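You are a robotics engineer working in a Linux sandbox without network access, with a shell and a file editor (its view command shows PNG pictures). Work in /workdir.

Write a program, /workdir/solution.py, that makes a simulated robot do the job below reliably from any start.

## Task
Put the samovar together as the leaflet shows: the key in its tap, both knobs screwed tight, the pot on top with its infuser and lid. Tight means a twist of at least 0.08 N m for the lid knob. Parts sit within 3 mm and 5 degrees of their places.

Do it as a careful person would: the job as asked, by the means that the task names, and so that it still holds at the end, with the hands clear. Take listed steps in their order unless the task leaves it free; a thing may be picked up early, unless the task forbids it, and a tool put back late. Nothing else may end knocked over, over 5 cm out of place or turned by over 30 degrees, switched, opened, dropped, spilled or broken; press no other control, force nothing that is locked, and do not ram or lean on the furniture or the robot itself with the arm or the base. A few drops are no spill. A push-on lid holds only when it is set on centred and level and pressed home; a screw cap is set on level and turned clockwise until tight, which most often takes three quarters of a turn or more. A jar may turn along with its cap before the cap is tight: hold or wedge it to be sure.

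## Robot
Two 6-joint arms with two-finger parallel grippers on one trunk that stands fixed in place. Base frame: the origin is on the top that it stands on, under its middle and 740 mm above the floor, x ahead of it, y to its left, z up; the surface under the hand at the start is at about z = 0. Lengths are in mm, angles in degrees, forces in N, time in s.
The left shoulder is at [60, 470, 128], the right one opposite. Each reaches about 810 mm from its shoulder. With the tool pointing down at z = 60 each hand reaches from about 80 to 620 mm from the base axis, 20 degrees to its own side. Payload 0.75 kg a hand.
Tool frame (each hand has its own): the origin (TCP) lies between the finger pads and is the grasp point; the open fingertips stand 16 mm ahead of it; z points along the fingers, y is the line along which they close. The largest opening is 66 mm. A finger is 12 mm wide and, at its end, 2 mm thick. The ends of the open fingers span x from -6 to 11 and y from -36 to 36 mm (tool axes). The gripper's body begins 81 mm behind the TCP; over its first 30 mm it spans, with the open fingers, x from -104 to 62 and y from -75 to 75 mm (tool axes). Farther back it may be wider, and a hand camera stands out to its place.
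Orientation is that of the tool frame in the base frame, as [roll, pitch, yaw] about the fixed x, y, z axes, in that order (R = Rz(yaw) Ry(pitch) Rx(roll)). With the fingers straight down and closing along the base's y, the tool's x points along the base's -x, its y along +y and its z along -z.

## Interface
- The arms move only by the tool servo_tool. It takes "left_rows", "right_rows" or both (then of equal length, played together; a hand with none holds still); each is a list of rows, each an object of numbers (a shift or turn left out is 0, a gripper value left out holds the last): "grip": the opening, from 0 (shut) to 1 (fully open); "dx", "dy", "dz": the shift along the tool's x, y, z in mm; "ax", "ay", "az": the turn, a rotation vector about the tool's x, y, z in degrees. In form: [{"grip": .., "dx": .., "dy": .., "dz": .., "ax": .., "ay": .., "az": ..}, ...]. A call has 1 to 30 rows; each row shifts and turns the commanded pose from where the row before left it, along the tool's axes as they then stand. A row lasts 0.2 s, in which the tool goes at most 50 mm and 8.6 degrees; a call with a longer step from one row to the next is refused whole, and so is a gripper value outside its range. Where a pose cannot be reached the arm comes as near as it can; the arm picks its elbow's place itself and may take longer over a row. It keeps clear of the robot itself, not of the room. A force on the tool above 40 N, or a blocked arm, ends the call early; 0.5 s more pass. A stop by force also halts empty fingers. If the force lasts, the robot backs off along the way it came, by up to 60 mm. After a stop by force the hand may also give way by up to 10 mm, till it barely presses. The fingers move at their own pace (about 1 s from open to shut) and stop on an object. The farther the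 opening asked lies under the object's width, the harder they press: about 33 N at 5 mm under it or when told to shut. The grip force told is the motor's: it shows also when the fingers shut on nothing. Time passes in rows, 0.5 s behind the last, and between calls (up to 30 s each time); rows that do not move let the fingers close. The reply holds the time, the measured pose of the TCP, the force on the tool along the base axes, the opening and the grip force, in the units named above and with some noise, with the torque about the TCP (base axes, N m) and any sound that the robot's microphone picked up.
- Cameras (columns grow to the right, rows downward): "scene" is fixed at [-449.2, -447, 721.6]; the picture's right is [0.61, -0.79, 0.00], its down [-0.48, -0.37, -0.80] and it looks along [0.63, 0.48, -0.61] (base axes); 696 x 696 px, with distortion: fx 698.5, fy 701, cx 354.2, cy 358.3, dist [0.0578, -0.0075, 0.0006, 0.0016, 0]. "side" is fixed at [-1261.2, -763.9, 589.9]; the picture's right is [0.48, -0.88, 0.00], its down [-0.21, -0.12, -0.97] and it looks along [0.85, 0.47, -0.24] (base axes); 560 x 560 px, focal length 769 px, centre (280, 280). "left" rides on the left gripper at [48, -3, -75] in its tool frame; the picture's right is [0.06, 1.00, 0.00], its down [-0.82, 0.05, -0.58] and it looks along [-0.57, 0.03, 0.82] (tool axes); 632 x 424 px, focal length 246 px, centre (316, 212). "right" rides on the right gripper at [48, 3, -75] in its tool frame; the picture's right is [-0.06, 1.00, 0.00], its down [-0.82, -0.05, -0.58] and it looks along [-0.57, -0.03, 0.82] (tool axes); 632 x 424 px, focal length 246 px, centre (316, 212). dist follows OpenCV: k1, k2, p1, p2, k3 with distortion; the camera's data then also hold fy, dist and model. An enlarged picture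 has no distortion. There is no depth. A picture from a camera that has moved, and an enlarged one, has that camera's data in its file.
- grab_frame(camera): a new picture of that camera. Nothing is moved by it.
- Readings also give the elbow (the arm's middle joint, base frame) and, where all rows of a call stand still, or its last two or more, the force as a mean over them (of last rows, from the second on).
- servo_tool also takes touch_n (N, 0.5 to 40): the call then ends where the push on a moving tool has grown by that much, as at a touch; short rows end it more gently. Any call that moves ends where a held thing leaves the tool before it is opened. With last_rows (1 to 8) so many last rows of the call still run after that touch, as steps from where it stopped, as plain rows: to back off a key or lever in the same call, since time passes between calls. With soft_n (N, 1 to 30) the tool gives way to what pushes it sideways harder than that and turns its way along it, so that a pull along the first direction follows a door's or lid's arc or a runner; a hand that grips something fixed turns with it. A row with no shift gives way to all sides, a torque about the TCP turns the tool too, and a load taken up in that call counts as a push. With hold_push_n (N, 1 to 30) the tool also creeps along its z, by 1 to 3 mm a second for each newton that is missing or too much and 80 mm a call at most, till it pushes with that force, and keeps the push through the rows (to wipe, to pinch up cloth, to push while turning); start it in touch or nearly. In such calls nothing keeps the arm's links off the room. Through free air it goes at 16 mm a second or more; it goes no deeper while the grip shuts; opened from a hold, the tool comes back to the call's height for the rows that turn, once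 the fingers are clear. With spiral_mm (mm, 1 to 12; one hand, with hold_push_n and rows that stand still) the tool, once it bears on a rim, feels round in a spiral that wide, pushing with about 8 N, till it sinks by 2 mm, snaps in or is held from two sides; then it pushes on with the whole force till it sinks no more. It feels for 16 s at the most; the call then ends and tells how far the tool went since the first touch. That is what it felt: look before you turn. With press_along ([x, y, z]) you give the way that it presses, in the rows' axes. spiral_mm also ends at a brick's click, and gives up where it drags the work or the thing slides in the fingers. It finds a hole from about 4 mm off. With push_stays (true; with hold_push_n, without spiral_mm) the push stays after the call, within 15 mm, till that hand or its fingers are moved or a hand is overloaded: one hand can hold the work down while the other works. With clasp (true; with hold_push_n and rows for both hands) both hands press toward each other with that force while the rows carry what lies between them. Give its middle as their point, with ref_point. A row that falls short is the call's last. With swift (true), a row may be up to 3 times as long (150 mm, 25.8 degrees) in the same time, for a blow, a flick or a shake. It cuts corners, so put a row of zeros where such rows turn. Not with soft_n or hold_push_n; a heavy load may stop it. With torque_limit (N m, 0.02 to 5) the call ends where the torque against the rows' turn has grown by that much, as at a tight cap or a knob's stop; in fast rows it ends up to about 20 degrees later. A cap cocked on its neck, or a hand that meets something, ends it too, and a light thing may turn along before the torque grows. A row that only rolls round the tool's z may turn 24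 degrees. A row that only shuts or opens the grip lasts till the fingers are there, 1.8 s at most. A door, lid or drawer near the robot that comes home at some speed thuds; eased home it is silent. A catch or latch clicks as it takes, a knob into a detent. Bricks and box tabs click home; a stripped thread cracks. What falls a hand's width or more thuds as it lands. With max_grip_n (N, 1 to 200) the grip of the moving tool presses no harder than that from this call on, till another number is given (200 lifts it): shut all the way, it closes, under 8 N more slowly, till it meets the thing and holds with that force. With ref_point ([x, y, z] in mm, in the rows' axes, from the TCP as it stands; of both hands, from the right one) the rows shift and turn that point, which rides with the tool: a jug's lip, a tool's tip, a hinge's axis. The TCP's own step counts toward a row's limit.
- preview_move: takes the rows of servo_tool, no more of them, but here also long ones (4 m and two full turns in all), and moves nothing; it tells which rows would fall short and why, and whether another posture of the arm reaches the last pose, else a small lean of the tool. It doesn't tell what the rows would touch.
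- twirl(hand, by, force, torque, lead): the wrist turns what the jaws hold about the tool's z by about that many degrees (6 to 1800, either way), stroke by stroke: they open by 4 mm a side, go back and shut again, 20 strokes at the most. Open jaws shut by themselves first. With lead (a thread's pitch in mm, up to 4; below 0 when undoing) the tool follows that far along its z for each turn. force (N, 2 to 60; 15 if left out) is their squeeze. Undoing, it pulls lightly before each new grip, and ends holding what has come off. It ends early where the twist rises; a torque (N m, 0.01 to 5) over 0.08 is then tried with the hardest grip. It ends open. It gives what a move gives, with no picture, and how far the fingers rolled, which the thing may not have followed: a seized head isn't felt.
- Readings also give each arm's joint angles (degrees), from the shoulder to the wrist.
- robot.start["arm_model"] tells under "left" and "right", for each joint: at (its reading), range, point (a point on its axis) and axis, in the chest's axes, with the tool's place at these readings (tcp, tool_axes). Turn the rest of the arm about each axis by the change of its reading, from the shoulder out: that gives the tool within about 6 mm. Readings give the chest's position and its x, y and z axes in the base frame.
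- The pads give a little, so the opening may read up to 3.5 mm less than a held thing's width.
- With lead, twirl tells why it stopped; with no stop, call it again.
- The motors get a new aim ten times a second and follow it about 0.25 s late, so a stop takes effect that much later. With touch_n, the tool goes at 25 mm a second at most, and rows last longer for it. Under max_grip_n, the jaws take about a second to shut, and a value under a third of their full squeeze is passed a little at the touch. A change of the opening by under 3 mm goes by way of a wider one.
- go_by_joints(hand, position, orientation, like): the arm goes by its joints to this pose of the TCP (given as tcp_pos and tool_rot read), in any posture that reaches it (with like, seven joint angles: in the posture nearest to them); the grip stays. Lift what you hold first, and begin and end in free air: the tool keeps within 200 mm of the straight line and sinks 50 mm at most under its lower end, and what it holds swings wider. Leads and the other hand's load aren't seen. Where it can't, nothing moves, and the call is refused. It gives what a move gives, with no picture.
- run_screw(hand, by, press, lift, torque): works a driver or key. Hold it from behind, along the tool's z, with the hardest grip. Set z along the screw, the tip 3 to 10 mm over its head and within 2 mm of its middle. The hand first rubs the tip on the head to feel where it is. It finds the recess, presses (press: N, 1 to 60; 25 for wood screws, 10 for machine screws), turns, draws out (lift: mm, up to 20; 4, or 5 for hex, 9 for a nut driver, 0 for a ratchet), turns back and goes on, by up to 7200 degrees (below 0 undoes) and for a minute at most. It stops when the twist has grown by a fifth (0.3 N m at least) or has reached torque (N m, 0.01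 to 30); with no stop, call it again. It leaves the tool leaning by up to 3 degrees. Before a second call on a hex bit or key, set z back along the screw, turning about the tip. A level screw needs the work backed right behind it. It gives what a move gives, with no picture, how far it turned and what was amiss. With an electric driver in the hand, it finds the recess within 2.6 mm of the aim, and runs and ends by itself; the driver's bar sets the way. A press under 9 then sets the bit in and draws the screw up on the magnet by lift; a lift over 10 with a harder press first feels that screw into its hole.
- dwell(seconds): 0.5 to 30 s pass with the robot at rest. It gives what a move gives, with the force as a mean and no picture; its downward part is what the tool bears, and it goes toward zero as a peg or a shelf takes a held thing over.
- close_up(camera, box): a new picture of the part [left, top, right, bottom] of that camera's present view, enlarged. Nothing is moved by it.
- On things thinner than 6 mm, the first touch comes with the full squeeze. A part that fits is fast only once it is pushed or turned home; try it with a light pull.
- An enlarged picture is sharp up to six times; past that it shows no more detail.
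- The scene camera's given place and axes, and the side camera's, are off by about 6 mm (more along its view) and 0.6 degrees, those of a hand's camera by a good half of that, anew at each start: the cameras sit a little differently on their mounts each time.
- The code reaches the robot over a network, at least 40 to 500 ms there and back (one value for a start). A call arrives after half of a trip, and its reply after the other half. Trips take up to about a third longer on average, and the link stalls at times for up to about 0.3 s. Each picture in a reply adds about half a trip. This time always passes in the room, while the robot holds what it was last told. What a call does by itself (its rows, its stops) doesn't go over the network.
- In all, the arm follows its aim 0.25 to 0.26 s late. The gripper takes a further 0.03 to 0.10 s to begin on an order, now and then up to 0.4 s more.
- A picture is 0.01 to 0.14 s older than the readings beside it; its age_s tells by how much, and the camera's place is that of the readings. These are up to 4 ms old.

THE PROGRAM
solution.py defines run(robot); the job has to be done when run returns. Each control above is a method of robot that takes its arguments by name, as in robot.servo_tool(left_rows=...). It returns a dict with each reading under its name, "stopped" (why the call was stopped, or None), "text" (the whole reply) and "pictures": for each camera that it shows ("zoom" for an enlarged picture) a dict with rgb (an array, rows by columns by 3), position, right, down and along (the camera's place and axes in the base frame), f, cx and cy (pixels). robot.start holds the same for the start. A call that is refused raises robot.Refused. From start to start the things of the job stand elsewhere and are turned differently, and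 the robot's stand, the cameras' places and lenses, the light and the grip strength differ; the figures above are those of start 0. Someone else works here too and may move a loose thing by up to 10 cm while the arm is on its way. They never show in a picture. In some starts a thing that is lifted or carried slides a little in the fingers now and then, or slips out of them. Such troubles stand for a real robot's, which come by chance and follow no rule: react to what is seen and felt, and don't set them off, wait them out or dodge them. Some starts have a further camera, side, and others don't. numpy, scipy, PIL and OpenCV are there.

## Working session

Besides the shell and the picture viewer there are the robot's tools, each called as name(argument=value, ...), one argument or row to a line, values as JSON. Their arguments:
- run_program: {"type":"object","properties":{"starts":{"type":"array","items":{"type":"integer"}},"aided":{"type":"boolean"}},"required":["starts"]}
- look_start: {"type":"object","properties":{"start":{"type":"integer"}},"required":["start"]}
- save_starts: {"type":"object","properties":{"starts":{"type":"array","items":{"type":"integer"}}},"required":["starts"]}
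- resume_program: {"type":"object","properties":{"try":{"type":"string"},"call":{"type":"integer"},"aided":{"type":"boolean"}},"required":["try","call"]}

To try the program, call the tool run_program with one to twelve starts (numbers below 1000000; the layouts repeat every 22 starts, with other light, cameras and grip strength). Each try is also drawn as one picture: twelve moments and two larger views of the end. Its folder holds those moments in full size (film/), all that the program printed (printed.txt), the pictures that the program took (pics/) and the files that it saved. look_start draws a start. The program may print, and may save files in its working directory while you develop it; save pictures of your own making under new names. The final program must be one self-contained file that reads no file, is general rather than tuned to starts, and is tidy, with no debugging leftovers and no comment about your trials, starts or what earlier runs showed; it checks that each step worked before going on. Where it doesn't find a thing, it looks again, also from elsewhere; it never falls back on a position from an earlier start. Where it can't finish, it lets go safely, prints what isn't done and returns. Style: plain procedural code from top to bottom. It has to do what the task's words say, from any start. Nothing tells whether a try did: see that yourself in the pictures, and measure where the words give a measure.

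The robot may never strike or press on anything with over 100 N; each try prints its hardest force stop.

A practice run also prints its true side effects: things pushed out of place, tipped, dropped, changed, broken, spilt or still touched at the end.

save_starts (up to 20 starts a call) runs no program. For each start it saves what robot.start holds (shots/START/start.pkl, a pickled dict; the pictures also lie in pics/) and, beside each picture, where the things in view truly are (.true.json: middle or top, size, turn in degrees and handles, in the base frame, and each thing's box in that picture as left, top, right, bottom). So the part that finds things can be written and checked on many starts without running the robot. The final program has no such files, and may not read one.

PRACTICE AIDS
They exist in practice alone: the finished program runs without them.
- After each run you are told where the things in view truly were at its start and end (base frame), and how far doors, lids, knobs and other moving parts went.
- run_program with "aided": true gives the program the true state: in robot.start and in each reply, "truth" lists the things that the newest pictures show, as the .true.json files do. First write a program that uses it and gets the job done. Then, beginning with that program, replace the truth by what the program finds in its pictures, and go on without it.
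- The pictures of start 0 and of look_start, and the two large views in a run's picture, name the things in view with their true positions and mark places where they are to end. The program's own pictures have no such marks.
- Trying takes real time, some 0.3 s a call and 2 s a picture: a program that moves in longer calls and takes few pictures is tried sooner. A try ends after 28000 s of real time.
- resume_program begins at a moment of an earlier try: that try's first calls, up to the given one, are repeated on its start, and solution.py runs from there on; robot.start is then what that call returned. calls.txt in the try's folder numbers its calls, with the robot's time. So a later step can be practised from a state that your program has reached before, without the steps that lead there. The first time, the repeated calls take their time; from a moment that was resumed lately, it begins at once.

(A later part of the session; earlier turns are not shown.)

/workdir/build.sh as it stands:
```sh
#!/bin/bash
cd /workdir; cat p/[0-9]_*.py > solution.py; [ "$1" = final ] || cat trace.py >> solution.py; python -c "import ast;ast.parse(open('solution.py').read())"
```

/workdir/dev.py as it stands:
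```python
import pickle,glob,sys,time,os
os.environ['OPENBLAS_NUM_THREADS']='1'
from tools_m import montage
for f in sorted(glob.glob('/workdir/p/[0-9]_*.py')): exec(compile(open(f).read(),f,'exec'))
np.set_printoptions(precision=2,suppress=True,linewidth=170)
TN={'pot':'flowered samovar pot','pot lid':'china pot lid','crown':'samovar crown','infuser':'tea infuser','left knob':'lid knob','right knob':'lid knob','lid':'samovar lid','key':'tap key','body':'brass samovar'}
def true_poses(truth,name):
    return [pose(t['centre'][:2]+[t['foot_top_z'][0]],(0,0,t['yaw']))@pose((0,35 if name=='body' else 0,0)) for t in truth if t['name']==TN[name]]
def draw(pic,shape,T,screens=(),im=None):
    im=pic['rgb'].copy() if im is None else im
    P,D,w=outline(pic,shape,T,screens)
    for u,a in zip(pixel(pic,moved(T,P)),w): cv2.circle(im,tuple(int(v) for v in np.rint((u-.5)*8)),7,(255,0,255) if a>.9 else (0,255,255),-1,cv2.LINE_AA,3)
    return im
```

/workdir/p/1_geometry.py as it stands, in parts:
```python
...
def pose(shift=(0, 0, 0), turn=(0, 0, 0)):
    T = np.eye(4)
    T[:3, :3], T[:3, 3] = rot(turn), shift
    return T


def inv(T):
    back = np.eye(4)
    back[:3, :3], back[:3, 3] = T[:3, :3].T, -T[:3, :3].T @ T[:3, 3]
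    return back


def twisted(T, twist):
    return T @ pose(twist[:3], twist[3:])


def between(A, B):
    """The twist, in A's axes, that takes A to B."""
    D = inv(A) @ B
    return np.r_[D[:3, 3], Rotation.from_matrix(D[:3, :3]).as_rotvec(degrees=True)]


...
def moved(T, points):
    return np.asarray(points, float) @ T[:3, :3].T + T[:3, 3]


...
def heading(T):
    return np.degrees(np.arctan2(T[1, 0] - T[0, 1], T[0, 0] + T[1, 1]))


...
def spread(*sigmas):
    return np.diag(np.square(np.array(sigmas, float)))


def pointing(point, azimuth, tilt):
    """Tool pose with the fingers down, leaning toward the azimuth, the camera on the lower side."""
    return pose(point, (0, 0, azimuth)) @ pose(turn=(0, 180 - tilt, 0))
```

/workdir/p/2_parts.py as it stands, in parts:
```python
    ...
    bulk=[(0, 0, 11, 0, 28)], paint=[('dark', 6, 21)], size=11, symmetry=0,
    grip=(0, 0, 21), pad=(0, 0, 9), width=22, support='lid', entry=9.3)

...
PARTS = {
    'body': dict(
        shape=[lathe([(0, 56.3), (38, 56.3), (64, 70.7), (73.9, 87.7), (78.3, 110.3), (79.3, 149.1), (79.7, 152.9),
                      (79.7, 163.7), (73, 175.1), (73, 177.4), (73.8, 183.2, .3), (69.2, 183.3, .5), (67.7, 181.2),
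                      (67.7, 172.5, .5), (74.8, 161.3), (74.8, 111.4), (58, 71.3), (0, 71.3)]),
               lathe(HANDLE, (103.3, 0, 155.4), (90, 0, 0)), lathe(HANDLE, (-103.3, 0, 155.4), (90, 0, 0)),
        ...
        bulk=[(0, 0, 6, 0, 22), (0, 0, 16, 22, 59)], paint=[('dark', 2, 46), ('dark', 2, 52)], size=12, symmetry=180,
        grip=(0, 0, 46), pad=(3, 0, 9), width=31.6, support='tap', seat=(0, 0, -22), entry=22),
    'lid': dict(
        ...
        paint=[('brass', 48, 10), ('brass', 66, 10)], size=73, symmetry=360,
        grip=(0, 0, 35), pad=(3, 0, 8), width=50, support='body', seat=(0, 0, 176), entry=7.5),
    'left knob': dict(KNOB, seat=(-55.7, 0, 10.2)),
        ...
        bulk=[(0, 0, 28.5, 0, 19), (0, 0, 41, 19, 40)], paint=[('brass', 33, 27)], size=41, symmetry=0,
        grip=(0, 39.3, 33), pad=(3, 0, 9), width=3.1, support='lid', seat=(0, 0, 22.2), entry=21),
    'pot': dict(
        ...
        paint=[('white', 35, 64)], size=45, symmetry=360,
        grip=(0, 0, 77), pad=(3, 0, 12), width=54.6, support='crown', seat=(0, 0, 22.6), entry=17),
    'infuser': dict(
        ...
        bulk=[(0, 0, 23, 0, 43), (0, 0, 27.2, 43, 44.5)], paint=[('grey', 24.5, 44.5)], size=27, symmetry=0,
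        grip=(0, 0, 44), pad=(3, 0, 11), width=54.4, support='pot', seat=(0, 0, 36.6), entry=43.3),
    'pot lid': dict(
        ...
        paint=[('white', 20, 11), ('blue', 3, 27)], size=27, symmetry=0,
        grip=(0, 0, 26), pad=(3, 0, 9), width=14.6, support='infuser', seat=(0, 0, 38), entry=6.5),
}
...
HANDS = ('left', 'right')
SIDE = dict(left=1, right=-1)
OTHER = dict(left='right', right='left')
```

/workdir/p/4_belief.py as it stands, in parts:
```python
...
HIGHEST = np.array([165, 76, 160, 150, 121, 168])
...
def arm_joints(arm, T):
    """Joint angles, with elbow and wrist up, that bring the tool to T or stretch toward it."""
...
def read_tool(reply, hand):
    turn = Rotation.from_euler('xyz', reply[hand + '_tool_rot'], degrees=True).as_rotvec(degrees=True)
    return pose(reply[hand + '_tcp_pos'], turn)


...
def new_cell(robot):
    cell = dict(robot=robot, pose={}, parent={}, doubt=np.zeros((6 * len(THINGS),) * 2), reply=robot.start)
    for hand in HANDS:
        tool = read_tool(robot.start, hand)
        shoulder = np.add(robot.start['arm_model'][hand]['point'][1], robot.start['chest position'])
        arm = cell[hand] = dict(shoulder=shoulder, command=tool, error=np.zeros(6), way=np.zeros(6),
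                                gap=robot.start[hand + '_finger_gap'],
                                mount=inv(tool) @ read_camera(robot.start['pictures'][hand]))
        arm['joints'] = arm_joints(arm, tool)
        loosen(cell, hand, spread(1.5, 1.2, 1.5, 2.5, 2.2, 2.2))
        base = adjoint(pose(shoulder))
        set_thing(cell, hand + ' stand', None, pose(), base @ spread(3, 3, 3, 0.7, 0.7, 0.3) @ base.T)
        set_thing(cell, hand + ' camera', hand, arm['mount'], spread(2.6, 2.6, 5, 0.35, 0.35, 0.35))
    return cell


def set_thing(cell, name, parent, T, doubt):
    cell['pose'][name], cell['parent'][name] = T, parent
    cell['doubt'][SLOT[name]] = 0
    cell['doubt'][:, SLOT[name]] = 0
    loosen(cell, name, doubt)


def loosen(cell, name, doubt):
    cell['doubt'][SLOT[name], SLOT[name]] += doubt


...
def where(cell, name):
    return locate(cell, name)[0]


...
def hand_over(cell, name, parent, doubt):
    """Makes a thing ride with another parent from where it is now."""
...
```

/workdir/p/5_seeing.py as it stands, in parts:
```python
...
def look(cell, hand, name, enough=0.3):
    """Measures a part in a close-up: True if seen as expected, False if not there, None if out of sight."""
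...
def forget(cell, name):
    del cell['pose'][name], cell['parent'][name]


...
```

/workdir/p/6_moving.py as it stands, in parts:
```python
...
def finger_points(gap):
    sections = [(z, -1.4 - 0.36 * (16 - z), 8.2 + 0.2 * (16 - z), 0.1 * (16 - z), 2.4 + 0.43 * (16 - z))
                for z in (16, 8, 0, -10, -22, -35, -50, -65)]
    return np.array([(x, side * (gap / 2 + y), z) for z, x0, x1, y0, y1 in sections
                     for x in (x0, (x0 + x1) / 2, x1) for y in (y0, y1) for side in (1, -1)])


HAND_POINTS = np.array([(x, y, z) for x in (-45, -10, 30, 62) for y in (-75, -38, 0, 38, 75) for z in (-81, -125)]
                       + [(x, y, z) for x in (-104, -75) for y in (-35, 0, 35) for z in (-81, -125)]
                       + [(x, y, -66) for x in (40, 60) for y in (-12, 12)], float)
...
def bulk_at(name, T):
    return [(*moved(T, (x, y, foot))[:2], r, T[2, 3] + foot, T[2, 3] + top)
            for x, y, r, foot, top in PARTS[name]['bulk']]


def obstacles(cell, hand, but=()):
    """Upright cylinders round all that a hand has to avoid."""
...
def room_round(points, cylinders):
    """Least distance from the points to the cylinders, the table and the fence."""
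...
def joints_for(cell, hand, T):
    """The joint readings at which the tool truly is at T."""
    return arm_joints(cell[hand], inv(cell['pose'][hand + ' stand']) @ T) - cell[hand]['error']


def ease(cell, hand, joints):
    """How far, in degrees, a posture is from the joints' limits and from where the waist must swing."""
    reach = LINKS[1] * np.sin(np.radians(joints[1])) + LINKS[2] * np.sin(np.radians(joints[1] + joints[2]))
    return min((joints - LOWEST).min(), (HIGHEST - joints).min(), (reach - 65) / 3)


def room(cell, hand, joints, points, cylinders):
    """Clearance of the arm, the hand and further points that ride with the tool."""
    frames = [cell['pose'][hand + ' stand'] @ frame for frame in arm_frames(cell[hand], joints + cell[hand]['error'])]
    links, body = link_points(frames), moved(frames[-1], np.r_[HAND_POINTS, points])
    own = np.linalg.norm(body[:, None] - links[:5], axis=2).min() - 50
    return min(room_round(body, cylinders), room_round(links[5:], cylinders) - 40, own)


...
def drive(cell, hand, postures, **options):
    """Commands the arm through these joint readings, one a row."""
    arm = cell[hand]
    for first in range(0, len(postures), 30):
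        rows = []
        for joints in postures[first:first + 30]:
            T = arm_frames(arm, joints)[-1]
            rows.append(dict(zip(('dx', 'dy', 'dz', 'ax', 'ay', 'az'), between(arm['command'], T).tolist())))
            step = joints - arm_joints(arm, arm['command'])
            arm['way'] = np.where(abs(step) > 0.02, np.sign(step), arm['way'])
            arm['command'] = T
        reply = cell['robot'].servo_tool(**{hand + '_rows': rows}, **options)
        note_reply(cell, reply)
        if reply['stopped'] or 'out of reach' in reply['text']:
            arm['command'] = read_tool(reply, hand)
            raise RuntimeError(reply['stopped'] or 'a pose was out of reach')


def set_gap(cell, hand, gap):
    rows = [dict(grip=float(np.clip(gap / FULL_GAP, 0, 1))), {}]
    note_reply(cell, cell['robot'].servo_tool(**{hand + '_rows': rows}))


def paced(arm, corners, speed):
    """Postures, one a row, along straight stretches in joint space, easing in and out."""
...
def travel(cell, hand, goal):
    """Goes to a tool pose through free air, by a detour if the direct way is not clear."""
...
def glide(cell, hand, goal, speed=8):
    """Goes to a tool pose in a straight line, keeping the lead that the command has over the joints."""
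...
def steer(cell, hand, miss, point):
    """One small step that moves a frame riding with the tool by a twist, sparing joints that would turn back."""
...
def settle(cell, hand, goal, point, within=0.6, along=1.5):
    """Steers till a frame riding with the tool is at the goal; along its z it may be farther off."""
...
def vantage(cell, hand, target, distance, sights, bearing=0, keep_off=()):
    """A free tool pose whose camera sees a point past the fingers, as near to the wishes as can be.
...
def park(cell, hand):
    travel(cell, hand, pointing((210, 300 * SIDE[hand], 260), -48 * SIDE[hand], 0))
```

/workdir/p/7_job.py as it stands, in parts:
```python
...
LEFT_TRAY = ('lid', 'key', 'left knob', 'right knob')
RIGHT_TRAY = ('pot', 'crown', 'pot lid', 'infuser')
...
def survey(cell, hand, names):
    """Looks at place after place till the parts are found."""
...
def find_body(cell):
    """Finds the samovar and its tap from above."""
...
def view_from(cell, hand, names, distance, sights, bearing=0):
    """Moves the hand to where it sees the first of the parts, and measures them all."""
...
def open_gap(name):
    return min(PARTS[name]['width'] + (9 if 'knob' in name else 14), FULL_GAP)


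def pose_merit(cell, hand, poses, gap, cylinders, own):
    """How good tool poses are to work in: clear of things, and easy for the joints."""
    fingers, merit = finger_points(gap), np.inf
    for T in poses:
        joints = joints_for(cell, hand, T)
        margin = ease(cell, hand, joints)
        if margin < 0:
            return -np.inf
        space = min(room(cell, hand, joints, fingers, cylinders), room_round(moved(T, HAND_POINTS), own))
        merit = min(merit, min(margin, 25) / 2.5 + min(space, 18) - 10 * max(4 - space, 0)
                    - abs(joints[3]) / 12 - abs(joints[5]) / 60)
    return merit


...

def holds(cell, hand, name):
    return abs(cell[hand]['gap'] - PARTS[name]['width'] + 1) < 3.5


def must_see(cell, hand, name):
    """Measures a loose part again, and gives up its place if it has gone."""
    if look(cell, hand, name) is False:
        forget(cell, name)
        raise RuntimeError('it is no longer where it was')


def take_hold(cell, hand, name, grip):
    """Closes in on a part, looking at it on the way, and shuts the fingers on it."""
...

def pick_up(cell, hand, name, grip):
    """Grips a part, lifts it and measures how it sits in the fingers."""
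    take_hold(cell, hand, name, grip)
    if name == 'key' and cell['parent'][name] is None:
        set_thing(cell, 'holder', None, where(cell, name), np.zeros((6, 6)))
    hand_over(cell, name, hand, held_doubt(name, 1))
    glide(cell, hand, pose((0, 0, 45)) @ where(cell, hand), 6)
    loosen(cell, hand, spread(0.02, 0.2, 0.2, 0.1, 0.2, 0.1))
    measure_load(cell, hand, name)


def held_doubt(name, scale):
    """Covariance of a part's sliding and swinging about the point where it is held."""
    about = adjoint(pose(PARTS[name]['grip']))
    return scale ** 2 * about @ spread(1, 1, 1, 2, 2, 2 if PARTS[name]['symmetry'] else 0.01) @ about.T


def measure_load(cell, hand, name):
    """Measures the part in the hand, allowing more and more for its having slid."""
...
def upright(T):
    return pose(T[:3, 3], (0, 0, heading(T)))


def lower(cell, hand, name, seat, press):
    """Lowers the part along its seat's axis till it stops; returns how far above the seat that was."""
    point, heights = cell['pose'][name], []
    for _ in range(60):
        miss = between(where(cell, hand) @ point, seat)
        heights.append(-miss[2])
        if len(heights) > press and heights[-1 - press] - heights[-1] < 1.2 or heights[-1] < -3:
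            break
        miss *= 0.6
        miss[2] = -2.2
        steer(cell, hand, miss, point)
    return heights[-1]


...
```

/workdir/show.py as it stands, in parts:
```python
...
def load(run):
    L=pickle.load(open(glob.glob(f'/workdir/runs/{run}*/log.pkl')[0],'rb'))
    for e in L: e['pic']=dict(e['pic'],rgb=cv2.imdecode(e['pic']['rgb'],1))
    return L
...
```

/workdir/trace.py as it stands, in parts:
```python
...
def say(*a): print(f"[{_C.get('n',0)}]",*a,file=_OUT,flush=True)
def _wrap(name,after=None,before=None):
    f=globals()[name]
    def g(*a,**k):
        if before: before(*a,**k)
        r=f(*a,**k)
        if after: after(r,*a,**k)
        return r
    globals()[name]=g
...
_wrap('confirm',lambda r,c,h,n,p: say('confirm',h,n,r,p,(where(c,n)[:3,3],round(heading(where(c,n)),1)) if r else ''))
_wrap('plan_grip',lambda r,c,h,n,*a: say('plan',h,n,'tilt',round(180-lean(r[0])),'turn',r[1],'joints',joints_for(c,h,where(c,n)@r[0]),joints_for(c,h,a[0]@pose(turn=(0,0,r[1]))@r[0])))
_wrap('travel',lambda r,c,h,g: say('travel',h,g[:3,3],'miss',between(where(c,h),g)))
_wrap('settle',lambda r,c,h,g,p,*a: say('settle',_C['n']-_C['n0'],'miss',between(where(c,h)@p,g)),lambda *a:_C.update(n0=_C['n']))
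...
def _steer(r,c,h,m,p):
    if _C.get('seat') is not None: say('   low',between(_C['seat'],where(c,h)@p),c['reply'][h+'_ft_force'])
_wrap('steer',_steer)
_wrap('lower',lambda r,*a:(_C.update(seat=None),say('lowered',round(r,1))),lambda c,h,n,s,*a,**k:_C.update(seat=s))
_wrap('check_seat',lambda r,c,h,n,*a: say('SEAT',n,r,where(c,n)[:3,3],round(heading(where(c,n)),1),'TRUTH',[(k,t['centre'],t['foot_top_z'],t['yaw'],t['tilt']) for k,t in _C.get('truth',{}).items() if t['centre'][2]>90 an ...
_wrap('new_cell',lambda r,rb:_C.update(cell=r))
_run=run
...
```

View /workdir/v/a.png

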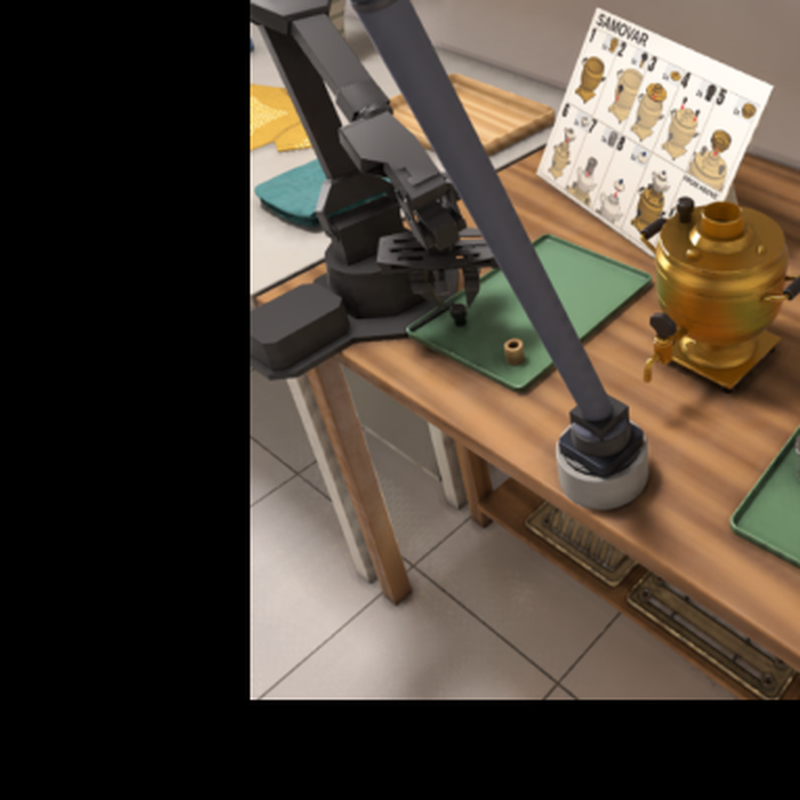

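```bash
cd /workdir && python - <<'EOF'
def sub(f,a,b):
    s=open(f).read(); assert a in s,(f,a); open(f,'w').write(s.replace(a,b,1))
f='p/6_moving.py'
sub(f,"own = np.linalg.norm(body[:, None] - links[:5], axis=2).min() - 50","own = (np.linalg.norm(body[:, None] - links[:5], axis=2) - (82, 70, 60, 55, 55)).min()")
sub(f,'''    """Commands the arm through these joint readings, one a row."""''','''    """Commands the arm through these joint readings, one a row; True if a torque limit ended it."""''')
sub(f,'''            arm['command'] = read_tool(reply, hand)
            raise RuntimeError(reply['stopped'] or 'a pose was out of reach')
''','''            arm['command'] = read_tool(reply, hand)
            if 'torque_limit' in options and 'torque' in (reply['stopped'] or ''):
                return True
            raise RuntimeError(reply['stopped'] or 'a pose was out of reach')
    return False
''')
f='p/7_job.py'
s=open(f).read()
i=s.index("def pose_merit("); j=s.index("def holds(")
s=s[:i]+'''def grip_merit(cell, hand, name, T, grip, rise, cylinders):
    """How well a grip suits a part at T, going straight up and backing off: clear of things, easy for the joints."""
    fingers, own, merit = finger_points(open_gap(name)), np.array(bulk_at(name, T)), np.inf
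    for tool in (T @ grip, pose((0, 0, rise)) @ T @ grip, T @ grip @ pose((0, 0, -55))):
        joints = joints_for(cell, hand, tool)
        margin = ease(cell, hand, joints)
        if margin < 0:
            return -np.inf
        space = min(room(cell, hand, joints, fingers, cylinders), room_round(moved(tool, HAND_POINTS), own))
        merit = min(merit, min(margin, 25) / 2.5 + min(space, 18) - 10 * max(4 - space, 0)
                    - abs(joints[3]) / 12 - abs(joints[5]) / 60)
    return merit


def plan_grip(cell, hand, name):
    """The tool's pose in the part's frame that suits both the part's present place and its seat best."""
    part, here, seat = PARTS[name], where(cell, name), seat_of(cell, name)
    cylinders = obstacles(cell, hand, [name])
    azimuths = (90, 270) if name == 'key' else range(0, 360, 15)
    best, best_merit = None, -30
    for tilt in part['tilts']:
        for point in {part['grip'], (part['grip'][0], -part['grip'][1], part['grip'][2])}:
            grips = [pose(turn=(0, 0, a)) @ pointing(point, 0, tilt) @ pose(np.negative(part['pad'])) for a in azimuths]
            picks, places = [[grip_merit(cell, hand, name, T, grip, rise, cylinders) for grip in grips]
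                             for T, rise in ((here, 45), (seat, part['entry'] + 25))]
            for grip, pick, place in zip(grips, picks, places):
                place = place if part['symmetry'] == 360 else max(places)
                merit = min(pick, place) + 0.3 * (pick + place) - max(tilt, -2 * tilt) / 6
                if merit > best_merit:
                    best, best_merit = grip, merit
    if best is None:
        raise RuntimeError('no grip is in reach')
    return best


def plan_turn(cell, hand, name, seat):
    """Of the headings that the held part may have on a seat, the one that suits the hand best."""
    part, cylinders = PARTS[name], obstacles(cell, hand)
    merit, turn = max((grip_merit(cell, hand, name, twisted(seat, (0, 0, 0, 0, 0, turn)), inv(cell['pose'][name]),
                                  part['entry'] + 25, cylinders), turn) for turn in range(0, 360, part['symmetry'] or 10))
    if merit < -45:
        raise RuntimeError('it sits badly in the fingers')
    return pose(turn=(0, 0, turn))


'''+s[j:]
i=s.index("def pick_up("); j=s.index("def held_doubt(")
s=s[:i]+'''def pick_up(cell, hand, name):
    """Finds a part, grips it, lifts it and measures how it sits in the fingers."""
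    park(cell, OTHER[hand])
    survey(cell, hand, [name])
    if name not in cell['pose']:
        raise RuntimeError('it was not found')
    take_hold(cell, hand, name, plan_grip(cell, hand, name))
    if cell['parent'][name] is None:
        cell['home'][name] = where(cell, name)
        if name == 'key':
            set_thing(cell, 'holder', None, where(cell, name), np.zeros((6, 6)))
    hand_over(cell, name, hand, held_doubt(name, 1))
    glide(cell, hand, pose((0, 0, 45)) @ where(cell, hand), 6)
    loosen(cell, hand, spread(0.02, 0.2, 0.2, 0.1, 0.2, 0.1))
    measure_load(cell, hand, name)


'''+s[j:]
i=s.index("def lower(")
s=s[:i]+'''def seat_of(cell, name):
    return upright(where(cell, PARTS[name]['support']) @ pose(PARTS[name]['seat']))


def lower(cell, hand, name, seat):
    """Lowers the part along its seat's axis till it rests on something; returns its height over the seat."""
    point, heights, pushes = cell['pose'][name], [], []
    for _ in range(70):
        miss = between(where(cell, hand) @ point, seat)
        heights.append(-miss[2])
        pushes.append(cell['reply'][hand + '_mean force'][2])
        stalled = sum(height - heights[-1] < 1.2 for height in heights[:-1])
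        if heights[-1] < -1.5 or stalled > 4 or (stalled and pushes[-1] > np.median(pushes) + 6):
            break
        miss *= 0.6
        miss[2] = -2
        steer(cell, hand, miss, point)
    return heights[-1]


def look_at_stack(cell, eye, name, enough):
    """Measures the two parts that bear a part."""
    for _ in range(2):
        name = PARTS[name].get('support')
        if name is None:
            return
        look(cell, eye, name, enough)


def bring_home(cell, hand, name, turn):
    """Carries the held part over its seat and lowers it till it rests there."""
    entry, rest = PARTS[name]['entry'], PARTS[name].get('thread', 0)

    def seat(up=0.0):
        return pose((0, 0, up)) @ seat_of(cell, name) @ turn

    def measure():
        measure_load(cell, hand, name)
        look_at_stack(cell, OTHER[hand], name, 0.45)
        look_at_stack(cell, hand, name, 0.3)
        look(cell, OTHER[hand], name, 0.45)

    travel(cell, hand, seat(entry + 25) @ inv(cell['pose'][name]))
    for _ in range(3):
        measure()
        settle(cell, hand, seat(entry + 18), cell['pose'][name], 1.5, 6)
        glide(cell, hand, seat(entry + 7) @ inv(cell['pose'][name]), 4)
        measure()
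        settle(cell, hand, seat(entry + 5), cell['pose'][name], 0.6, 2.5)
        height = lower(cell, hand, name, seat(rest))
        loosen(cell, 'body', spread(0.5, 0.5, 0, 0, 0, 0.2))
        if height < 2.5:
            return
        glide(cell, hand, seat(entry + 20) @ inv(cell['pose'][name]), 4)
    raise RuntimeError('it did not go into its place')


def let_go(cell, hand, name):
    set_gap(cell, hand, open_gap(name))
    glide(cell, hand, where(cell, hand) @ pose((0, 0, -55)), 6)


def watch(cell, hand, name, seat):
    """Brings the other hand to where its camera sees the part go onto its seat."""
    other = OTHER[hand]
    points = moved(seat @ inv(cell['pose'][name]), np.r_[HAND_POINTS[::3], [(0, 0, 0)]])
    keep_off = [(x, y, 45, z - 40, z + 110) for x, y, z in points] + bulk_at(name, pose((0, 0, 30)) @ seat)
    goal = vantage(cell, other, moved(seat, (0, 0, 15)), 170 + PARTS[name]['size'], (65, 55, 75, 45, 35), 0, keep_off)
    if goal is not None:
        travel(cell, other, goal)


def check_seat(cell, hand, name, place):
    """Measures where a part has come to rest on its support, and whether that is its place."""
    part = PARTS[name]
    set_thing(cell, name, part['support'], place, spread(2, 2, 2, 2, 2, 3 if part['symmetry'] else 0.01))
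    seen = [look(cell, eye, name) for eye in (hand, OTHER[hand])]
    for eye in (hand, OTHER[hand]):
        look_at_stack(cell, eye, name, 0.4)
    if not any(seen):
        forget(cell, name)
        raise RuntimeError('it is not seen in its place')
    off = between(place, cell['pose'][name])
    if np.linalg.norm(off[:3]) > 3 or np.linalg.norm(off[3:]) > 4.5:
        raise RuntimeError('it does not sit right')


def fit_part(cell, hand, name):
    """Takes a part from where it is to its seat."""
    if cell['parent'].get(name) != hand:
        pick_up(cell, hand, name)
    turn = plan_turn(cell, hand, name, seat_of(cell, name))
    watch(cell, hand, name, seat_of(cell, name) @ turn)
    bring_home(cell, hand, name, turn)
    hand_over(cell, name, PARTS[name]['support'], np.zeros((6, 6)))
    let_go(cell, hand, name)
    check_seat(cell, hand, name, pose(PARTS[name]['seat']) @ pose((0, 0, PARTS[name].get('thread', 0))) @ turn)


# ---------------------------------------------------------------- screwing the knobs on

TIGHT = 0.16  # N m beyond the wrist's friction: twice what the task asks
ROLL = np.eye(6)[5]


def twist_felt(cell, hand):
    return -np.dot(cell['reply'][hand + '_wrist_torque'], read_tool(cell['reply'], hand)[:3, 2])


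def turn_stroke(cell, hand, free):
    """Rolls the wrist clockwise to its limit, slowly where the twist rises; True once the knob is tight."""
    arm, careful = cell[hand], 0
    while arm['joints'][5] < HIGHEST[5] - 5:
        joints = arm_joints(arm, arm['command'])
        if careful:
            drive(cell, hand, [joints + 1.0 * ROLL] * 3)
            careful -= 1
            say('roll', round(joints[5] + 1, 1), 'lag', round(joints[5] + 1 - arm['joints'][5], 2), round(twist_felt(cell, hand), 3), cell['reply'][hand + '_mean force'])
            if twist_felt(cell, hand) > np.median(free) + TIGHT:
                return True
        else:
            angles = np.arange(joints[5], HIGHEST[5], 3)[1:29] - joints[5]
            if drive(cell, hand, [joints + angle * ROLL for angle in np.r_[angles, angles[-1:], angles[-1:]]], torque_limit=0.07):
                careful = 25
            elif twist_felt(cell, hand) > np.median(free) + 0.07:
                careful = 25
            else:
                free.append(twist_felt(cell, hand))
            say('ROLL', round(arm['joints'][5], 1), round(twist_felt(cell, hand), 3), cell['reply'][hand + '_mean force'])
    return False


def screw_tight(cell, hand, name):
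    """Screws a knob that stands on its stud down, stroke by stroke, and keeps the lid from turning along."""
    part, arm = PARTS[name], cell[hand]

    def grip_on(T):
        """The fingers close along the lid's rim, with the wrist wound back."""
        tools = [pose(T[:3, 3], (0, 0, heading(where(cell, 'body')) + turn))
                 @ pointing(part['grip'], 0, 0) @ pose(np.negative(part['pad'])) for turn in range(0, 360, 5)]
        return min(tools, key=lambda tool: abs(joints_for(cell, hand, tool)[5] + 152))

    def grip_again():
        set_gap(cell, hand, open_gap(name))
        joints = arm_joints(arm, arm['command'])
        wound = np.r_[joints[:5], -152]
        drive(cell, hand, paced(arm, [joints, wound], 40) + [wound] * 2)
        loosen(cell, 'lid', spread(0.3, 0.3, 0.1, 0.1, 0.1, 2))
        loosen(cell, name, spread(0, 0, 0.7, 0, 0, 0))
        look_at_stack(cell, hand, name, 0.2)
        must_see(cell, hand, name)
        square = upright(where(cell, 'body') @ pose(cell['pose']['lid'][:3, 3])) @ cell['pose'][name]
        settle(cell, hand, grip_on(square), pose(), 0.6, 0.8)
        set_gap(cell, hand, 0)
        loosen(cell, 'lid', spread(0.3, 0.3, 0.1, 0.1, 0.1, 2))

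    park(cell, OTHER[hand])
    take_hold(cell, hand, name, inv(where(cell, name)) @ grip_on(where(cell, name)))
    free, tight = [0.04], False
    for _ in range(9):
        steer(cell, hand, np.array([0, 0, 1, 0, 0, 0]), pose())
        tight = turn_stroke(cell, hand, free)
        grip_again()
        if tight:
            break
    let_go(cell, hand, name)
    check_seat(cell, hand, name, pose(part['seat'], (0, 0, heading(cell['pose'][name]))))
    if not tight:
        raise RuntimeError('it does not get tight')


# ---------------------------------------------------------------- the job

STEPS = [(fit_part, 'left', 'key'), (fit_part, 'left', 'lid'),
         (fit_part, 'left', 'left knob'), (screw_tight, 'left', 'left knob'),
         (fit_part, 'left', 'right knob'), (screw_tight, 'right', 'right knob'),
         (fit_part, 'right', 'crown'), (fit_part, 'right', 'pot'),
         (fit_part, 'right', 'infuser'), (fit_part, 'right', 'pot lid')]


def recover(cell, hand, name):
    """After a mishap: keeps a part that is still held, else opens the hand and draws it back."""
    set_gap(cell, hand, 0 if cell['parent'].get(name) == hand else open_gap(name))
    if cell['parent'].get(name) == hand:
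        if holds(cell, hand, name):
            return
        forget(cell, name)
        set_gap(cell, hand, open_gap(name))
    glide(cell, hand, where(cell, hand) @ pose((0, 0, -40)), 6)


def run(robot):
    cell = new_cell(robot)
    for hand in HANDS:
        park(cell, hand)
    survey(cell, 'left', LEFT_TRAY)
    survey(cell, 'right', RIGHT_TRAY)
    find_body(cell)
    for hand in HANDS:
        park(cell, OTHER[hand])
        for bearing in (-30, 30):
            view_from(cell, hand, ['body', 'tap'], 250, (30, 40, 50), bearing)
    for step, hand, name in STEPS:
        for _ in range(3):
            try:
                step(cell, hand, name)
                break
            except RuntimeError as trouble:
                print(name, trouble)
                say('TROUBLE', name, trouble, [(k,t['centre'],t['tilt']) for k,t in _C.get('truth',{}).items() if name.split()[-1] in k])
                recover(cell, hand, name)
        else:
            return
    for hand in HANDS:
        park(cell, hand)
'''
open(f,'w').write(s)
sub('p/4_belief.py',"pose={}, parent={},","pose={}, parent={}, home={},")
f='p/2_parts.py'
sub(f,"width=22, support='lid', entry=9.3)","width=22, tilts=range(-40, 31, 5), support='lid', entry=9.3, thread=3)")
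sub(f,"width=31.6, support","width=31.6, tilts=range(-20, 31, 5),\n        support")
sub(f,"width=50, support","width=50, tilts=range(0, 36, 5),\n        support")
sub(f,"width=3.1, support","width=3.1, tilts=range(0, 41, 5),\n        support")
sub(f,"width=54.6, support","width=54.6, tilts=range(10, 51, 5),\n        support")
sub(f,"width=54.4, support","width=54.4, tilts=range(10, 51, 5),\n        support")
sub(f,"width=14.6, support","width=14.6, tilts=range(10, 51, 5),\n        support")
f='trace.py'
s=open(f).read()
i=s.index("_wrap('plan_grip'"); j=s.index("_wrap('travel'")
s=s[:i]+"""_wrap('plan_grip',lambda r,c,h,n: say('plan',h,n,'tilt',round(np.degrees(np.arcsin(r[2,0]))),'joints',joints_for(c,h,where(c,n)@r)))
_wrap('plan_turn',lambda r,c,h,n,s: say('turn',h,n,round(heading(r)),'joints',joints_for(c,h,s@r@inv(c['pose'][n]))))
"""+s[j:]
i=s.index("_wrap('check_seat'"); j=s.index("_wrap('new_cell'")
s=s[:i]+"""_cs=check_seat
def check_seat(c,h,n,place):
    try: _cs(c,h,n,place)
    finally:
        if n in c['pose']: say('SEAT',n,between(place,c['pose'][n]),where(c,n)[:3,3],'lidyaw',round(heading(c['pose']['lid']),1),'TRUTH',' '.join(f"{k.split()[-1]}:{t['centre'][0]:.0f},{t['centre'][1]:.0f},{t['foot_top_z'][0]:.0f}/{t['yaw']:.0f}/{t['tilt']}" for k,t in _C.get('truth',{}).items() if t['centre'][2]>90 and 'leaflet' not in k))
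"""+s[j:]
s=s.replace("c['reply'][h+'_ft_force'])","c['reply'][h+'_mean force'])")
open(f,'w').write(s)
EOF
./build.sh; cat > t17.py <<'EOF'
exec(open('dev.py').read())
from types import SimpleNamespace as NS
import json
for s in map(int,sys.argv[1:]):
    st=pickle.load(open(f'shots/{s}/start.pkl','rb')); cell=new_cell(NS(start=st))
    truth={}
    for f in glob.glob(f'shots/{s}/pics/*.true.json'):
        j=json.load(open(f)); j=j if isinstance(j,list) else j.get('things',j)
        for t in j: truth[(t['name'],tuple(t['centre']))]=t
    truth=list(truth.values())
    try:
      for n in TN: set_thing(cell,n,None,sorted(true_poses(truth,n),key=lambda T:T[1,3])[-1 if n=='left knob' else 0],np.zeros((6,6)))
    except IndexError: print(s,'missing'); continue
    set_thing(cell,'tap','body',pose(PARTS['tap']['seat']),np.zeros((6,6)))
    for h in HANDS: cell[h]['joints']=joints_for(cell,h,pointing((210, 300 * SIDE[h], 260), -48 * SIDE[h], 0))
    out=[]
    for st_,h,n in STEPS:
        if st_ is not fit_part: continue
        P=PARTS[n]; seat=seat_of(cell,n); here=where(cell,n)
        try:
            G=plan_grip(cell,h,n); cy=obstacles(cell,h,[n]); m=grip_merit(cell,h,n,here,G,45,cy)
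            set_thing(cell,n,h,inv(G),np.zeros((6,6))); turn=plan_turn(cell,h,n,seat)
            m2=grip_merit(cell,h,n,seat@turn,G,P['entry']+25,cy)
            out.append(f"{n}:{np.degrees(np.arcsin(G[2,0])):.0f}/{m:.0f}/{m2:.0f}/{joints_for(cell,h,here@G)[5]:.0f}/{joints_for(cell,h,seat@turn@G)[5]:.0f}")
        except RuntimeError as e: out.append(n+' FAIL '+str(e)); turn=pose()
        set_thing(cell,n,P['support'],pose(P['seat'])@turn,np.zeros((6,6)))
    print(s,' '.join(out))
EOF
(python t17.py 0 1 2 3 4 5 6 7 8 9 10 > /tmp/a.txt & python t17.py 11 12 13 14 15 16 17 18 19 20 21 > /tmp/b.txt; wait; cat /tmp/a.txt /tmp/b.txt)
```

```text
0 key:-0/27/26/88/-81 lid:-10/28/28/8/-9 left knob:10/21/21/3/-142 right knob:-15/18/22/142/11 crown:-10/26/15/-81/10 pot:-30/24/27/-132/-1 infuser:-30/24/16/141/5 pot lid:-30/23/21/-143/-1
1 key:-0/27/26/-79/-81 lid:-10/27/26/22/-8 left knob:15/22/21/-3/-140 right knob:-15/18/19/143/5 crown:-10/25/16/89/2 pot:-25/24/25/71/-3 infuser:-30/24/16/139/4 pot lid:-25/23/21/-143/-2
2 key:-0/27/26/79/-81 lid:-10/27/28/-2/-8 left knob:15/22/21/1/-144 right knob:-10/19/23/139/6 crown:-10/26/15/-60/29 pot:-30/24/25/-129/2 infuser:-35/23/16/-131/-5 pot lid:-30/23/21/141/-4
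3 key:-0/27/26/78/-88 lid:-10/27/27/-3/-16 left knob:15/22/20/0/-143 right knob:-15/18/22/-137/9 crown:-10/26/16/-63/-0 pot:-30/23/28/-109/5 infuser:-30/24/16/142/-1 pot lid:-30/22/21/-140/5
4 key:-0/27/26/81/-80 lid:-10/26/28/3/-8 left knob:25/23/21/2/-137 right knob:-10/19/21/142/6 crown:-10/26/15/-64/18 pot:-30/24/25/-130/-11 infuser:-30/24/16/142/-5 pot lid:-30/22/21/-141/1
5 key:-0/27/26/86/-84 lid:-10/28/27/4/-12 left knob:10/22/20/-1/-146 right knob:-15/18/22/-140/8 crown:-10/25/16/-87/3 pot:-25/24/25/-137/-9 infuser:-30/24/16/137/-3 pot lid:-25/22/21/-145/3
6 key:-0/27/26/-87/96 lid:-15/26/27/-3/-29 left knob:30/24/21/-1/-140 right knob:-20/17/21/143/14 crown:-10/25/16/-90/-2 pot:-25/24/24/-128/3 infuser:-30/23/16/135/3 pot lid:-25/23/20/-138/3
7 key:-0/27/26/75/-81 lid:-10/27/27/10/7 left knob:5/21/21/-4/48 right knob:-15/18/22/140/16 crown:-10/26/15/50/-7 pot:-25/25/23/21/5 infuser:-30/24/16/137/-1 pot lid:-25/23/20/141/4
8 key:-0/27/26/-88/-79 lid:-10/28/28/10/-7 left knob:5/21/21/-5/50 right knob:-15/18/22/-135/13 crown:-10/26/16/55/-3 pot:-25/26/24/-7/-8 infuser:-30/24/16/139/4 pot lid:-25/23/20/143/-2
9 key:-0/27/26/79/-80 lid:-15/26/28/-5/-8 left knob:10/22/20/1/-137 right knob:-20/18/21/-141/18 crown:-5/26/15/88/-18 pot:-25/24/26/93/-8 infuser:-25/24/16/139/4 pot lid:-25/23/21/141/-2
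10 key:-0/27/26/87/-80 lid:-15/26/28/7/-8 left knob:10/22/21/1/-142 right knob:-20/18/21/136/18 crown:-5/27/15/40/-18 pot:-25/25/26/14/-8 infuser:-25/24/16/142/4 pot lid:-25/23/21/-142/4
11 key:-0/27/26/85/-80 lid:-10/28/28/6/-7 left knob:15/22/21/-0/-137 right knob:-10/19/23/134/12 crown:-10/25/15/-86/20 pot:-30/24/25/-139/10 infuser:-35/23/16/140/4 pot lid:-30/22/21/143/-3
12 key:-0/27/26/86/-85 lid:-10/27/28/10/-12 left knob:25/23/21/0/-136 right knob:-10/18/23/135/8 crown:-15/25/15/-88/-2 pot:-30/23/24/-121/3 infuser:-35/23/16/-140/-3 pot lid:-30/23/20/-141/-3
13 key:-0/27/26/78/-85 lid:-5/27/26/17/4 left knob:20/20/20/-0/-146 right knob:-10/19/23/-143/7 crown:-15/25/15/140/-3 pot:-30/24/23/133/-9 infuser:-35/23/16/-143/4 pot lid:-30/23/20/143/3
14 key:-0/27/26/-86/-85 lid:-10/27/27/32/3 left knob:10/22/20/-3/-142 right knob:-15/18/20/135/12 crown:-5/26/15/70/-13 pot:-25/25/25/53/-20 infuser:-25/24/16/137/3 pot lid:-25/23/21/-141/-3
15 key:-0/27/26/87/-79 lid:-10/28/27/9/-6 left knob:20/23/21/1/-135 right knob:-15/18/21/141/13 crown:-5/26/15/86/-22 pot:-25/24/27/106/4 infuser:-25/24/16/77/4 pot lid:-25/23/21/-141/4
16 key:-0/27/26/88/-80 lid:-10/27/28/12/-7 left knob:25/23/21/2/-143 right knob:-10/19/23/-144/6 crown:-15/25/15/-142/3 pot:-40/21/24/-150/48 infuser:-35/23/16/142/-4 pot lid:-30/23/20/-143/-4
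17 key:-0/27/26/88/103 lid:-15/26/27/-10/-21 left knob:25/23/21/2/-141 right knob:-15/18/18/143/14 crown:-10/25/15/90/-8 pot:-30/24/27/82/-15 infuser:-30/24/16/-142/-2 pot lid:-30/23/21/142/-2
18 key:-0/27/26/-87/-86 lid:-10/27/28/14/-14 left knob:20/23/20/-2/-136 right knob:-10/19/23/141/6 crown:-10/26/15/-64/35 pot:-30/24/25/-140/-10 infuser:-35/23/16/-140/-4 pot lid:-30/23/21/-141/-3
19 key:-0/27/26/-87/98 lid:-15/26/28/15/-9 left knob:10/21/20/-3/-138 right knob:-20/18/21/140/17 crown:-10/25/16/-89/2 pot:-25/24/25/-138/-11 infuser:-30/23/16/136/-5 pot lid:-25/23/21/-138/-5
20 key:-0/27/26/-80/98 lid:-15/26/27/2/-27 left knob:20/23/21/-3/-139 right knob:-20/18/21/138/10 crown:-10/25/16/-119/0 pot:-30/23/27/-145/24 infuser:-30/24/16/142/-1 pot lid:-25/23/21/-143/5
21 key:-0/27/26/-88/-82 lid:-10/28/28/13/-10 left knob:20/23/20/-3/-144 right knob:-15/18/22/-137/10 crown:-10/25/16/96/5 pot:-25/24/24/77/-0 infuser:-30/24/16/142/6 pot lid:-25/23/21/141/-0
```

run_program(
  starts=[0],
  aided=true,
)

```text
start 0: the program ran to its end; ended at 499 s after 277 calls; force stops 0; side effects: urn knob1 is still touched; picture: runs/017_start0/film.png
truly, at the start (base frame, mm): brass samovar middle [208.0, 15.0, 92.0], turned -90.0 degrees; tap key middle [74.0, 215.0, 38.0], turned -86.0 degrees; samovar lid middle [220.0, 279.0, 26.0], turned -86.0 degrees; samovar crown middle [93.0, -288.0, 24.0], turned -86.0 degrees; flowered samovar pot middle [253.0, -244.0, 44.0], turned -86.0 degrees; tea infuser middle [142.0, -191.0, 26.0], turned -86.0 degrees; china pot lid middle [183.0, -315.0, 21.0], turned -86.0 degrees; lid knob middle [82.0, 330.0, 18.0], turned -86.0 degrees; lid knob middle [85.0, 275.0, 18.0], turned -86.0 degrees; samovar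 leaflet middle [488.0, 320.0, 133.0], turned -104.0 degrees; green tray middle [170.0, 276.0, 15.0], turned -86.0 degrees; green tray middle [171.0, -248.0, 7.0], turned -86.0 degrees
truly, at the end (base frame, mm): brass samovar middle [208.0, 15.0, 92.0], turned -90.0 degrees; tap key middle [129.0, 15.0, 110.0], turned 90.0 degrees; samovar lid middle [245.0, 17.0, 199.0], turned -90.0 degrees; samovar crown middle [93.0, -288.0, 24.0], turned -86.0 degrees; flowered samovar pot middle [253.0, -244.0, 44.0], turned -86.0 degrees; tea infuser middle [142.0, -191.0, 26.0], turned -86.0 degrees; china pot lid middle [183.0, -315.0, 21.0], turned -86.0 degrees; lid knob middle [82.0, 333.0, 18.0], turned -87.0 degrees; lid knob middle [244.0, 73.0, 201.0], turned -58.0 degrees; green tray middle [171.0, -248.0, 7.0], turned -86.0 degrees; green tray middle [170.0, 277.0, 15.0], turned -87.0 degrees; samovar leaflet middle [488.0, 320.0, 133.0], turned -104.0 degrees
e "solution.py", line 1316, in turn_stroke
    say('ROLL', round(arm['joints'][5], 1), round(twist_felt(cell, hand), 3), cell['reply'][hand + '_mean force'])
                                                                              ~~~~~~~~~~~~~^^^^^^^^^^^^^^^^^^^^^^
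KeyError: 'left_mean force'
```

```bash
cd /workdir && cat > tr.sh <<'EOF'
#!/bin/bash
# brief trace
grep -E "SEAT|TROUBLE|lowered|!!|Error|plan |roll|${2:-XXXX}" runs/$1*/trace.txt | cut -c1-${3:-230}
EOF
chmod +x tr.sh; ./tr.sh 017; grep ROLL runs/017*/trace.txt | awk '{printf "%s:%s ",$3,$4}'; echo; awk '/plan left lid/{f=1} /SEAT lid/{f=0} f' runs/017*/trace.txt | tail -26 | cut -c1-120
```

```text
[45] plan left key tilt 0 joints [-86.9   1.6 122.5  -1.3  56.2  86.2]
[98] lowered -0.5
[103] SEAT key [ 0.4  0.2  0.5  0.1  0.2 -0.3] [132.1  16.2  81. ] lidyaw -85.9 TRUTH samovar:209,15,0/-90/0 key:129,14,80/90/0
[104] plan left lid tilt -10 joints [-48.4  -3.5 131.9  -3.1  42.    6.6]
[142] lowered 0.5
[146] SEAT lid [-0.1 -0.6  0.9 -0.1  0.1 -0. ] [245.5  19.1 177. ] lidyaw -0.0 TRUTH samovar:209,15,0/-90/0 key:129,14,80/90/0 lid:244,16,176/-91/0
[147] plan left left knob tilt 0 joints [-82.1  -5.8 136.5  -1.5  49.5   6. ]
[185] lowered -0.1
[190] SEAT left knob [ 0.5  0.4  0.3 -0.1 -0.5 -0. ] [247.1  76.  192. ] lidyaw -0.6 TRUTH samovar:209,15,0/-90/0 key:129,14,80/90/0 lid:245,17,176/-90/0 knobTrue:245,73,189/-66/0
[277] !! servo_tool stopped in row 25 (left hand): the torque grew by the amount asked; the commanded pose is now the measured one ['stopped in row 25 (left hand): the torque grew by the amount asked; the commanded pose is now the
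KeyError: 'left_mean force'
-69.1:0.07 15.0:0.048 98.8:0.034 164.8:0.038 -69.7:0.039 14.0:0.049 98.0:0.013 167.3:0.062 -69.9:0.082 14.2:0.076 98.1:0.079 167.3:0.039 -69.0:0.045 14.5:0.034 98.6:0.033 164.9:0.074 -69.5:0.079 1),:round(twist_felt(cell, 
[123]   unseen left body
[124]   see right lid #50 share 0.43 sig 1.5 d [ 0.2  1.5 -0.8] [ 0.3 -0.3  0.6] 
[125] settle 1 miss [-0.2 -0.6 -3.4 -0.3 -0.3 -0.2]
[127]   see left lid #51 share 0.64 sig 0.3 d [-0.  -0.1 -0.1] [-0.1  0.1 -0.1] 
[127]   unseen right body
[127]   unseen left body
[128]   see right lid #52 share 0.45 sig 1.1 d [0.5 0.1 0.3] [-0.2 -0.2  0.3] 
[130] settle 2 miss [-0.4 -0.3  2.3  0.3 -0.3 -0. ]
[131]    low [ 0.3  0.2  9.3 -0.3  0.3  0. ] [4.84, -12.87, 2.48]
[132]    low [-0.2  1.7  7.5  0.1  0.2  0. ] [4.98, -12.48, 2.1]
[133]    low [-0.   1.7  5.9  0.1  0.2  0. ] [5.27, -12.08, 2.29]
[134]    low [-0.5  0.8  3.7  0.   0.2 -0.1] [5.53, -11.71, 1.49]
[135]    low [-0.6  0.6  3.9  0.   0.2 -0.1] [4.57, -10.35, 0.99]
[136]    low [ 0.7 -0.5  2.2 -0.   0.1 -0.1] [4.39, -11.54, 2.01]
[137]    low [ 0.6 -1.4  0.9 -0.1 -0.1 -0.1] [3.17, -7.91, 0.13]
[138]    low [ 0.5 -1.4  1.  -0.1 -0.1 -0.1] [3.72, -9.73, 0.88]
[139]    low [ 0.2 -1.2  0.5 -0.  -0.3 -0.1] [3.52, -11.91, 5.14]
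[140]    low [ 0.4 -1.2  0.5  0.1 -0.6 -0.1] [3.0, -10.25, 7.41]
[141]    low [-0.2 -0.3  0.5  0.2 -0.6  0. ] [-1.4, 0.55, -2.05]
[142]    low [-0.2 -0.1  0.5  0.2 -0.6  0.1] [0.65, -3.71, 2.96]
[142] lowered 0.5
[143] gap left 64 63.4 0.0
[145]   see left lid #53 share 0.66 sig 0.7 d [-0.6  0.5  1.4] [ 0.   0.  -0.1] 
[146]   see right lid #54 share 0.48 sig 1.0 d [-0.5 -1.2  0.2] [0.1 0.1 0.2] 
[146]   unseen left body
[146]   unseen right body
```

```bash
cd /workdir && sed -i "s/, cell\['reply'\]\[hand + '_mean force'\])$/)/" p/7_job.py && grep -n "mean force" p/7_job.py && ./build.sh
```

```text
175:        pushes.append(cell['reply'][hand + '_mean force'][2])
```

run_program(
  starts=[0,6],
  aided=true,
)

```text
start 0: the program ran to its end; ended at 1245 s after 749 calls; force stops 0; side effects: urn infuser is still touched; picture: runs/018_start0/film.png
truly, at the start (base frame, mm): brass samovar middle [208.0, 15.0, 92.0], turned -90.0 degrees; tap key middle [74.0, 215.0, 38.0], turned -86.0 degrees; samovar lid middle [220.0, 279.0, 26.0], turned -86.0 degrees; samovar crown middle [93.0, -288.0, 24.0], turned -86.0 degrees; flowered samovar pot middle [253.0, -244.0, 44.0], turned -86.0 degrees; tea infuser middle [142.0, -191.0, 26.0], turned -86.0 degrees; china pot lid middle [183.0, -315.0, 21.0], turned -86.0 degrees; lid knob middle [82.0, 330.0, 18.0], turned -86.0 degrees; lid knob middle [85.0, 275.0, 18.0], turned -86.0 degrees; samovar leaflet middle [488.0, 320.0, 133.0], turned -104.0 degrees; green tray middle [170.0, 276.0, 15.0], turned -86.0 degrees; green tray middle [171.0, -248.0, 7.0], turned -86.0 degrees
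truly, at the end (base frame, mm): brass samovar middle [209.0, 15.0, 92.0], turned -90.0 degrees; tap key middle [129.0, 14.0, 110.0], turned 90.0 degrees; samovar lid middle [246.0, 16.0, 198.0], turned -92.0 degrees; samovar crown middle [247.0, 15.0, 217.0], turned -18.0 degrees; flowered samovar pot middle [247.0, 14.0, 260.0], turned 70.0 degrees; tea infuser middle [246.0, 9.0, 343.0], turned 162.0 degrees; china pot lid middle [183.0, -315.0, 21.0], turned -86.0 degrees; lid knob middle [245.0, -40.0, 200.0], turned 83.0 degrees; lid knob middle [248.0, 72.0, 200.0], turned -67.0 degrees; green tray middle [170.0, 277.0, 15.0], turned -87.0 degrees; samovar leaflet middle [488.0, 320.0, 133.0], turned -104.0 degrees
infuser it did not go into its place
infuser it sits badly in the fingers
infuser it sits badly in the fingers

start 6: the program ran to its end; ended at 1424 s after 919 calls; force stops 0; side effects: urn infuser is still touched; picture: runs/018_start6/film.png
truly, at the start (base frame, mm): brass samovar middle [228.0, -4.0, 92.0], turned -86.0 degrees; tap key middle [58.0, 245.0, 38.0], turned -93.0 degrees; samovar lid middle [210.0, 293.0, 26.0], turned -93.0 degrees; samovar crown middle [84.0, -299.0, 24.0], turned -89.0 degrees; flowered samovar pot middle [245.0, -262.0, 44.0], turned -89.0 degrees; tea infuser middle [137.0, -205.0, 26.0], turned -89.0 degrees; china pot lid middle [172.0, -330.0, 21.0], turned -89.0 degrees; lid knob middle [78.0, 359.0, 18.0], turned -93.0 degrees; lid knob middle [76.0, 304.0, 18.0], turned -93.0 degrees; green tray middle [160.0, 295.0, 15.0], turned -93.0 degrees; samovar leaflet middle [504.0, 339.0, 133.0], turned -89.0 degrees; green tray middle [163.0, -262.0, 7.0], turned -89.0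 degrees
truly, at the end (base frame, mm): brass samovar middle [228.0, -4.0, 92.0], turned -85.0 degrees; tap key middle [150.0, -10.0, 110.0], turned 95.0 degrees; samovar lid middle [265.0, -1.0, 198.0], turned -90.0 degrees; samovar crown middle [265.0, -2.0, 217.0], turned 150.0 degrees; flowered samovar pot middle [263.0, -5.0, 260.0], turned -120.0 degrees; tea infuser middle [263.0, -8.0, 347.0], turned -8.0 degrees; china pot lid middle [172.0, -330.0, 21.0], turned -89.0 degrees; lid knob middle [265.0, -57.0, 200.0], turned 61.0 degrees; lid knob middle [265.0, 55.0, 200.0], turned -71.0 degrees; green tray middle [161.0, 296.0, 15.0], turned -93.0 degrees
infuser it is no longer where it was
infuser it did not go into its place
infuser it did not go into its place
```

```bash
cd /workdir; ls runs | tail -2
```

```text
018_start0
018_start6
```

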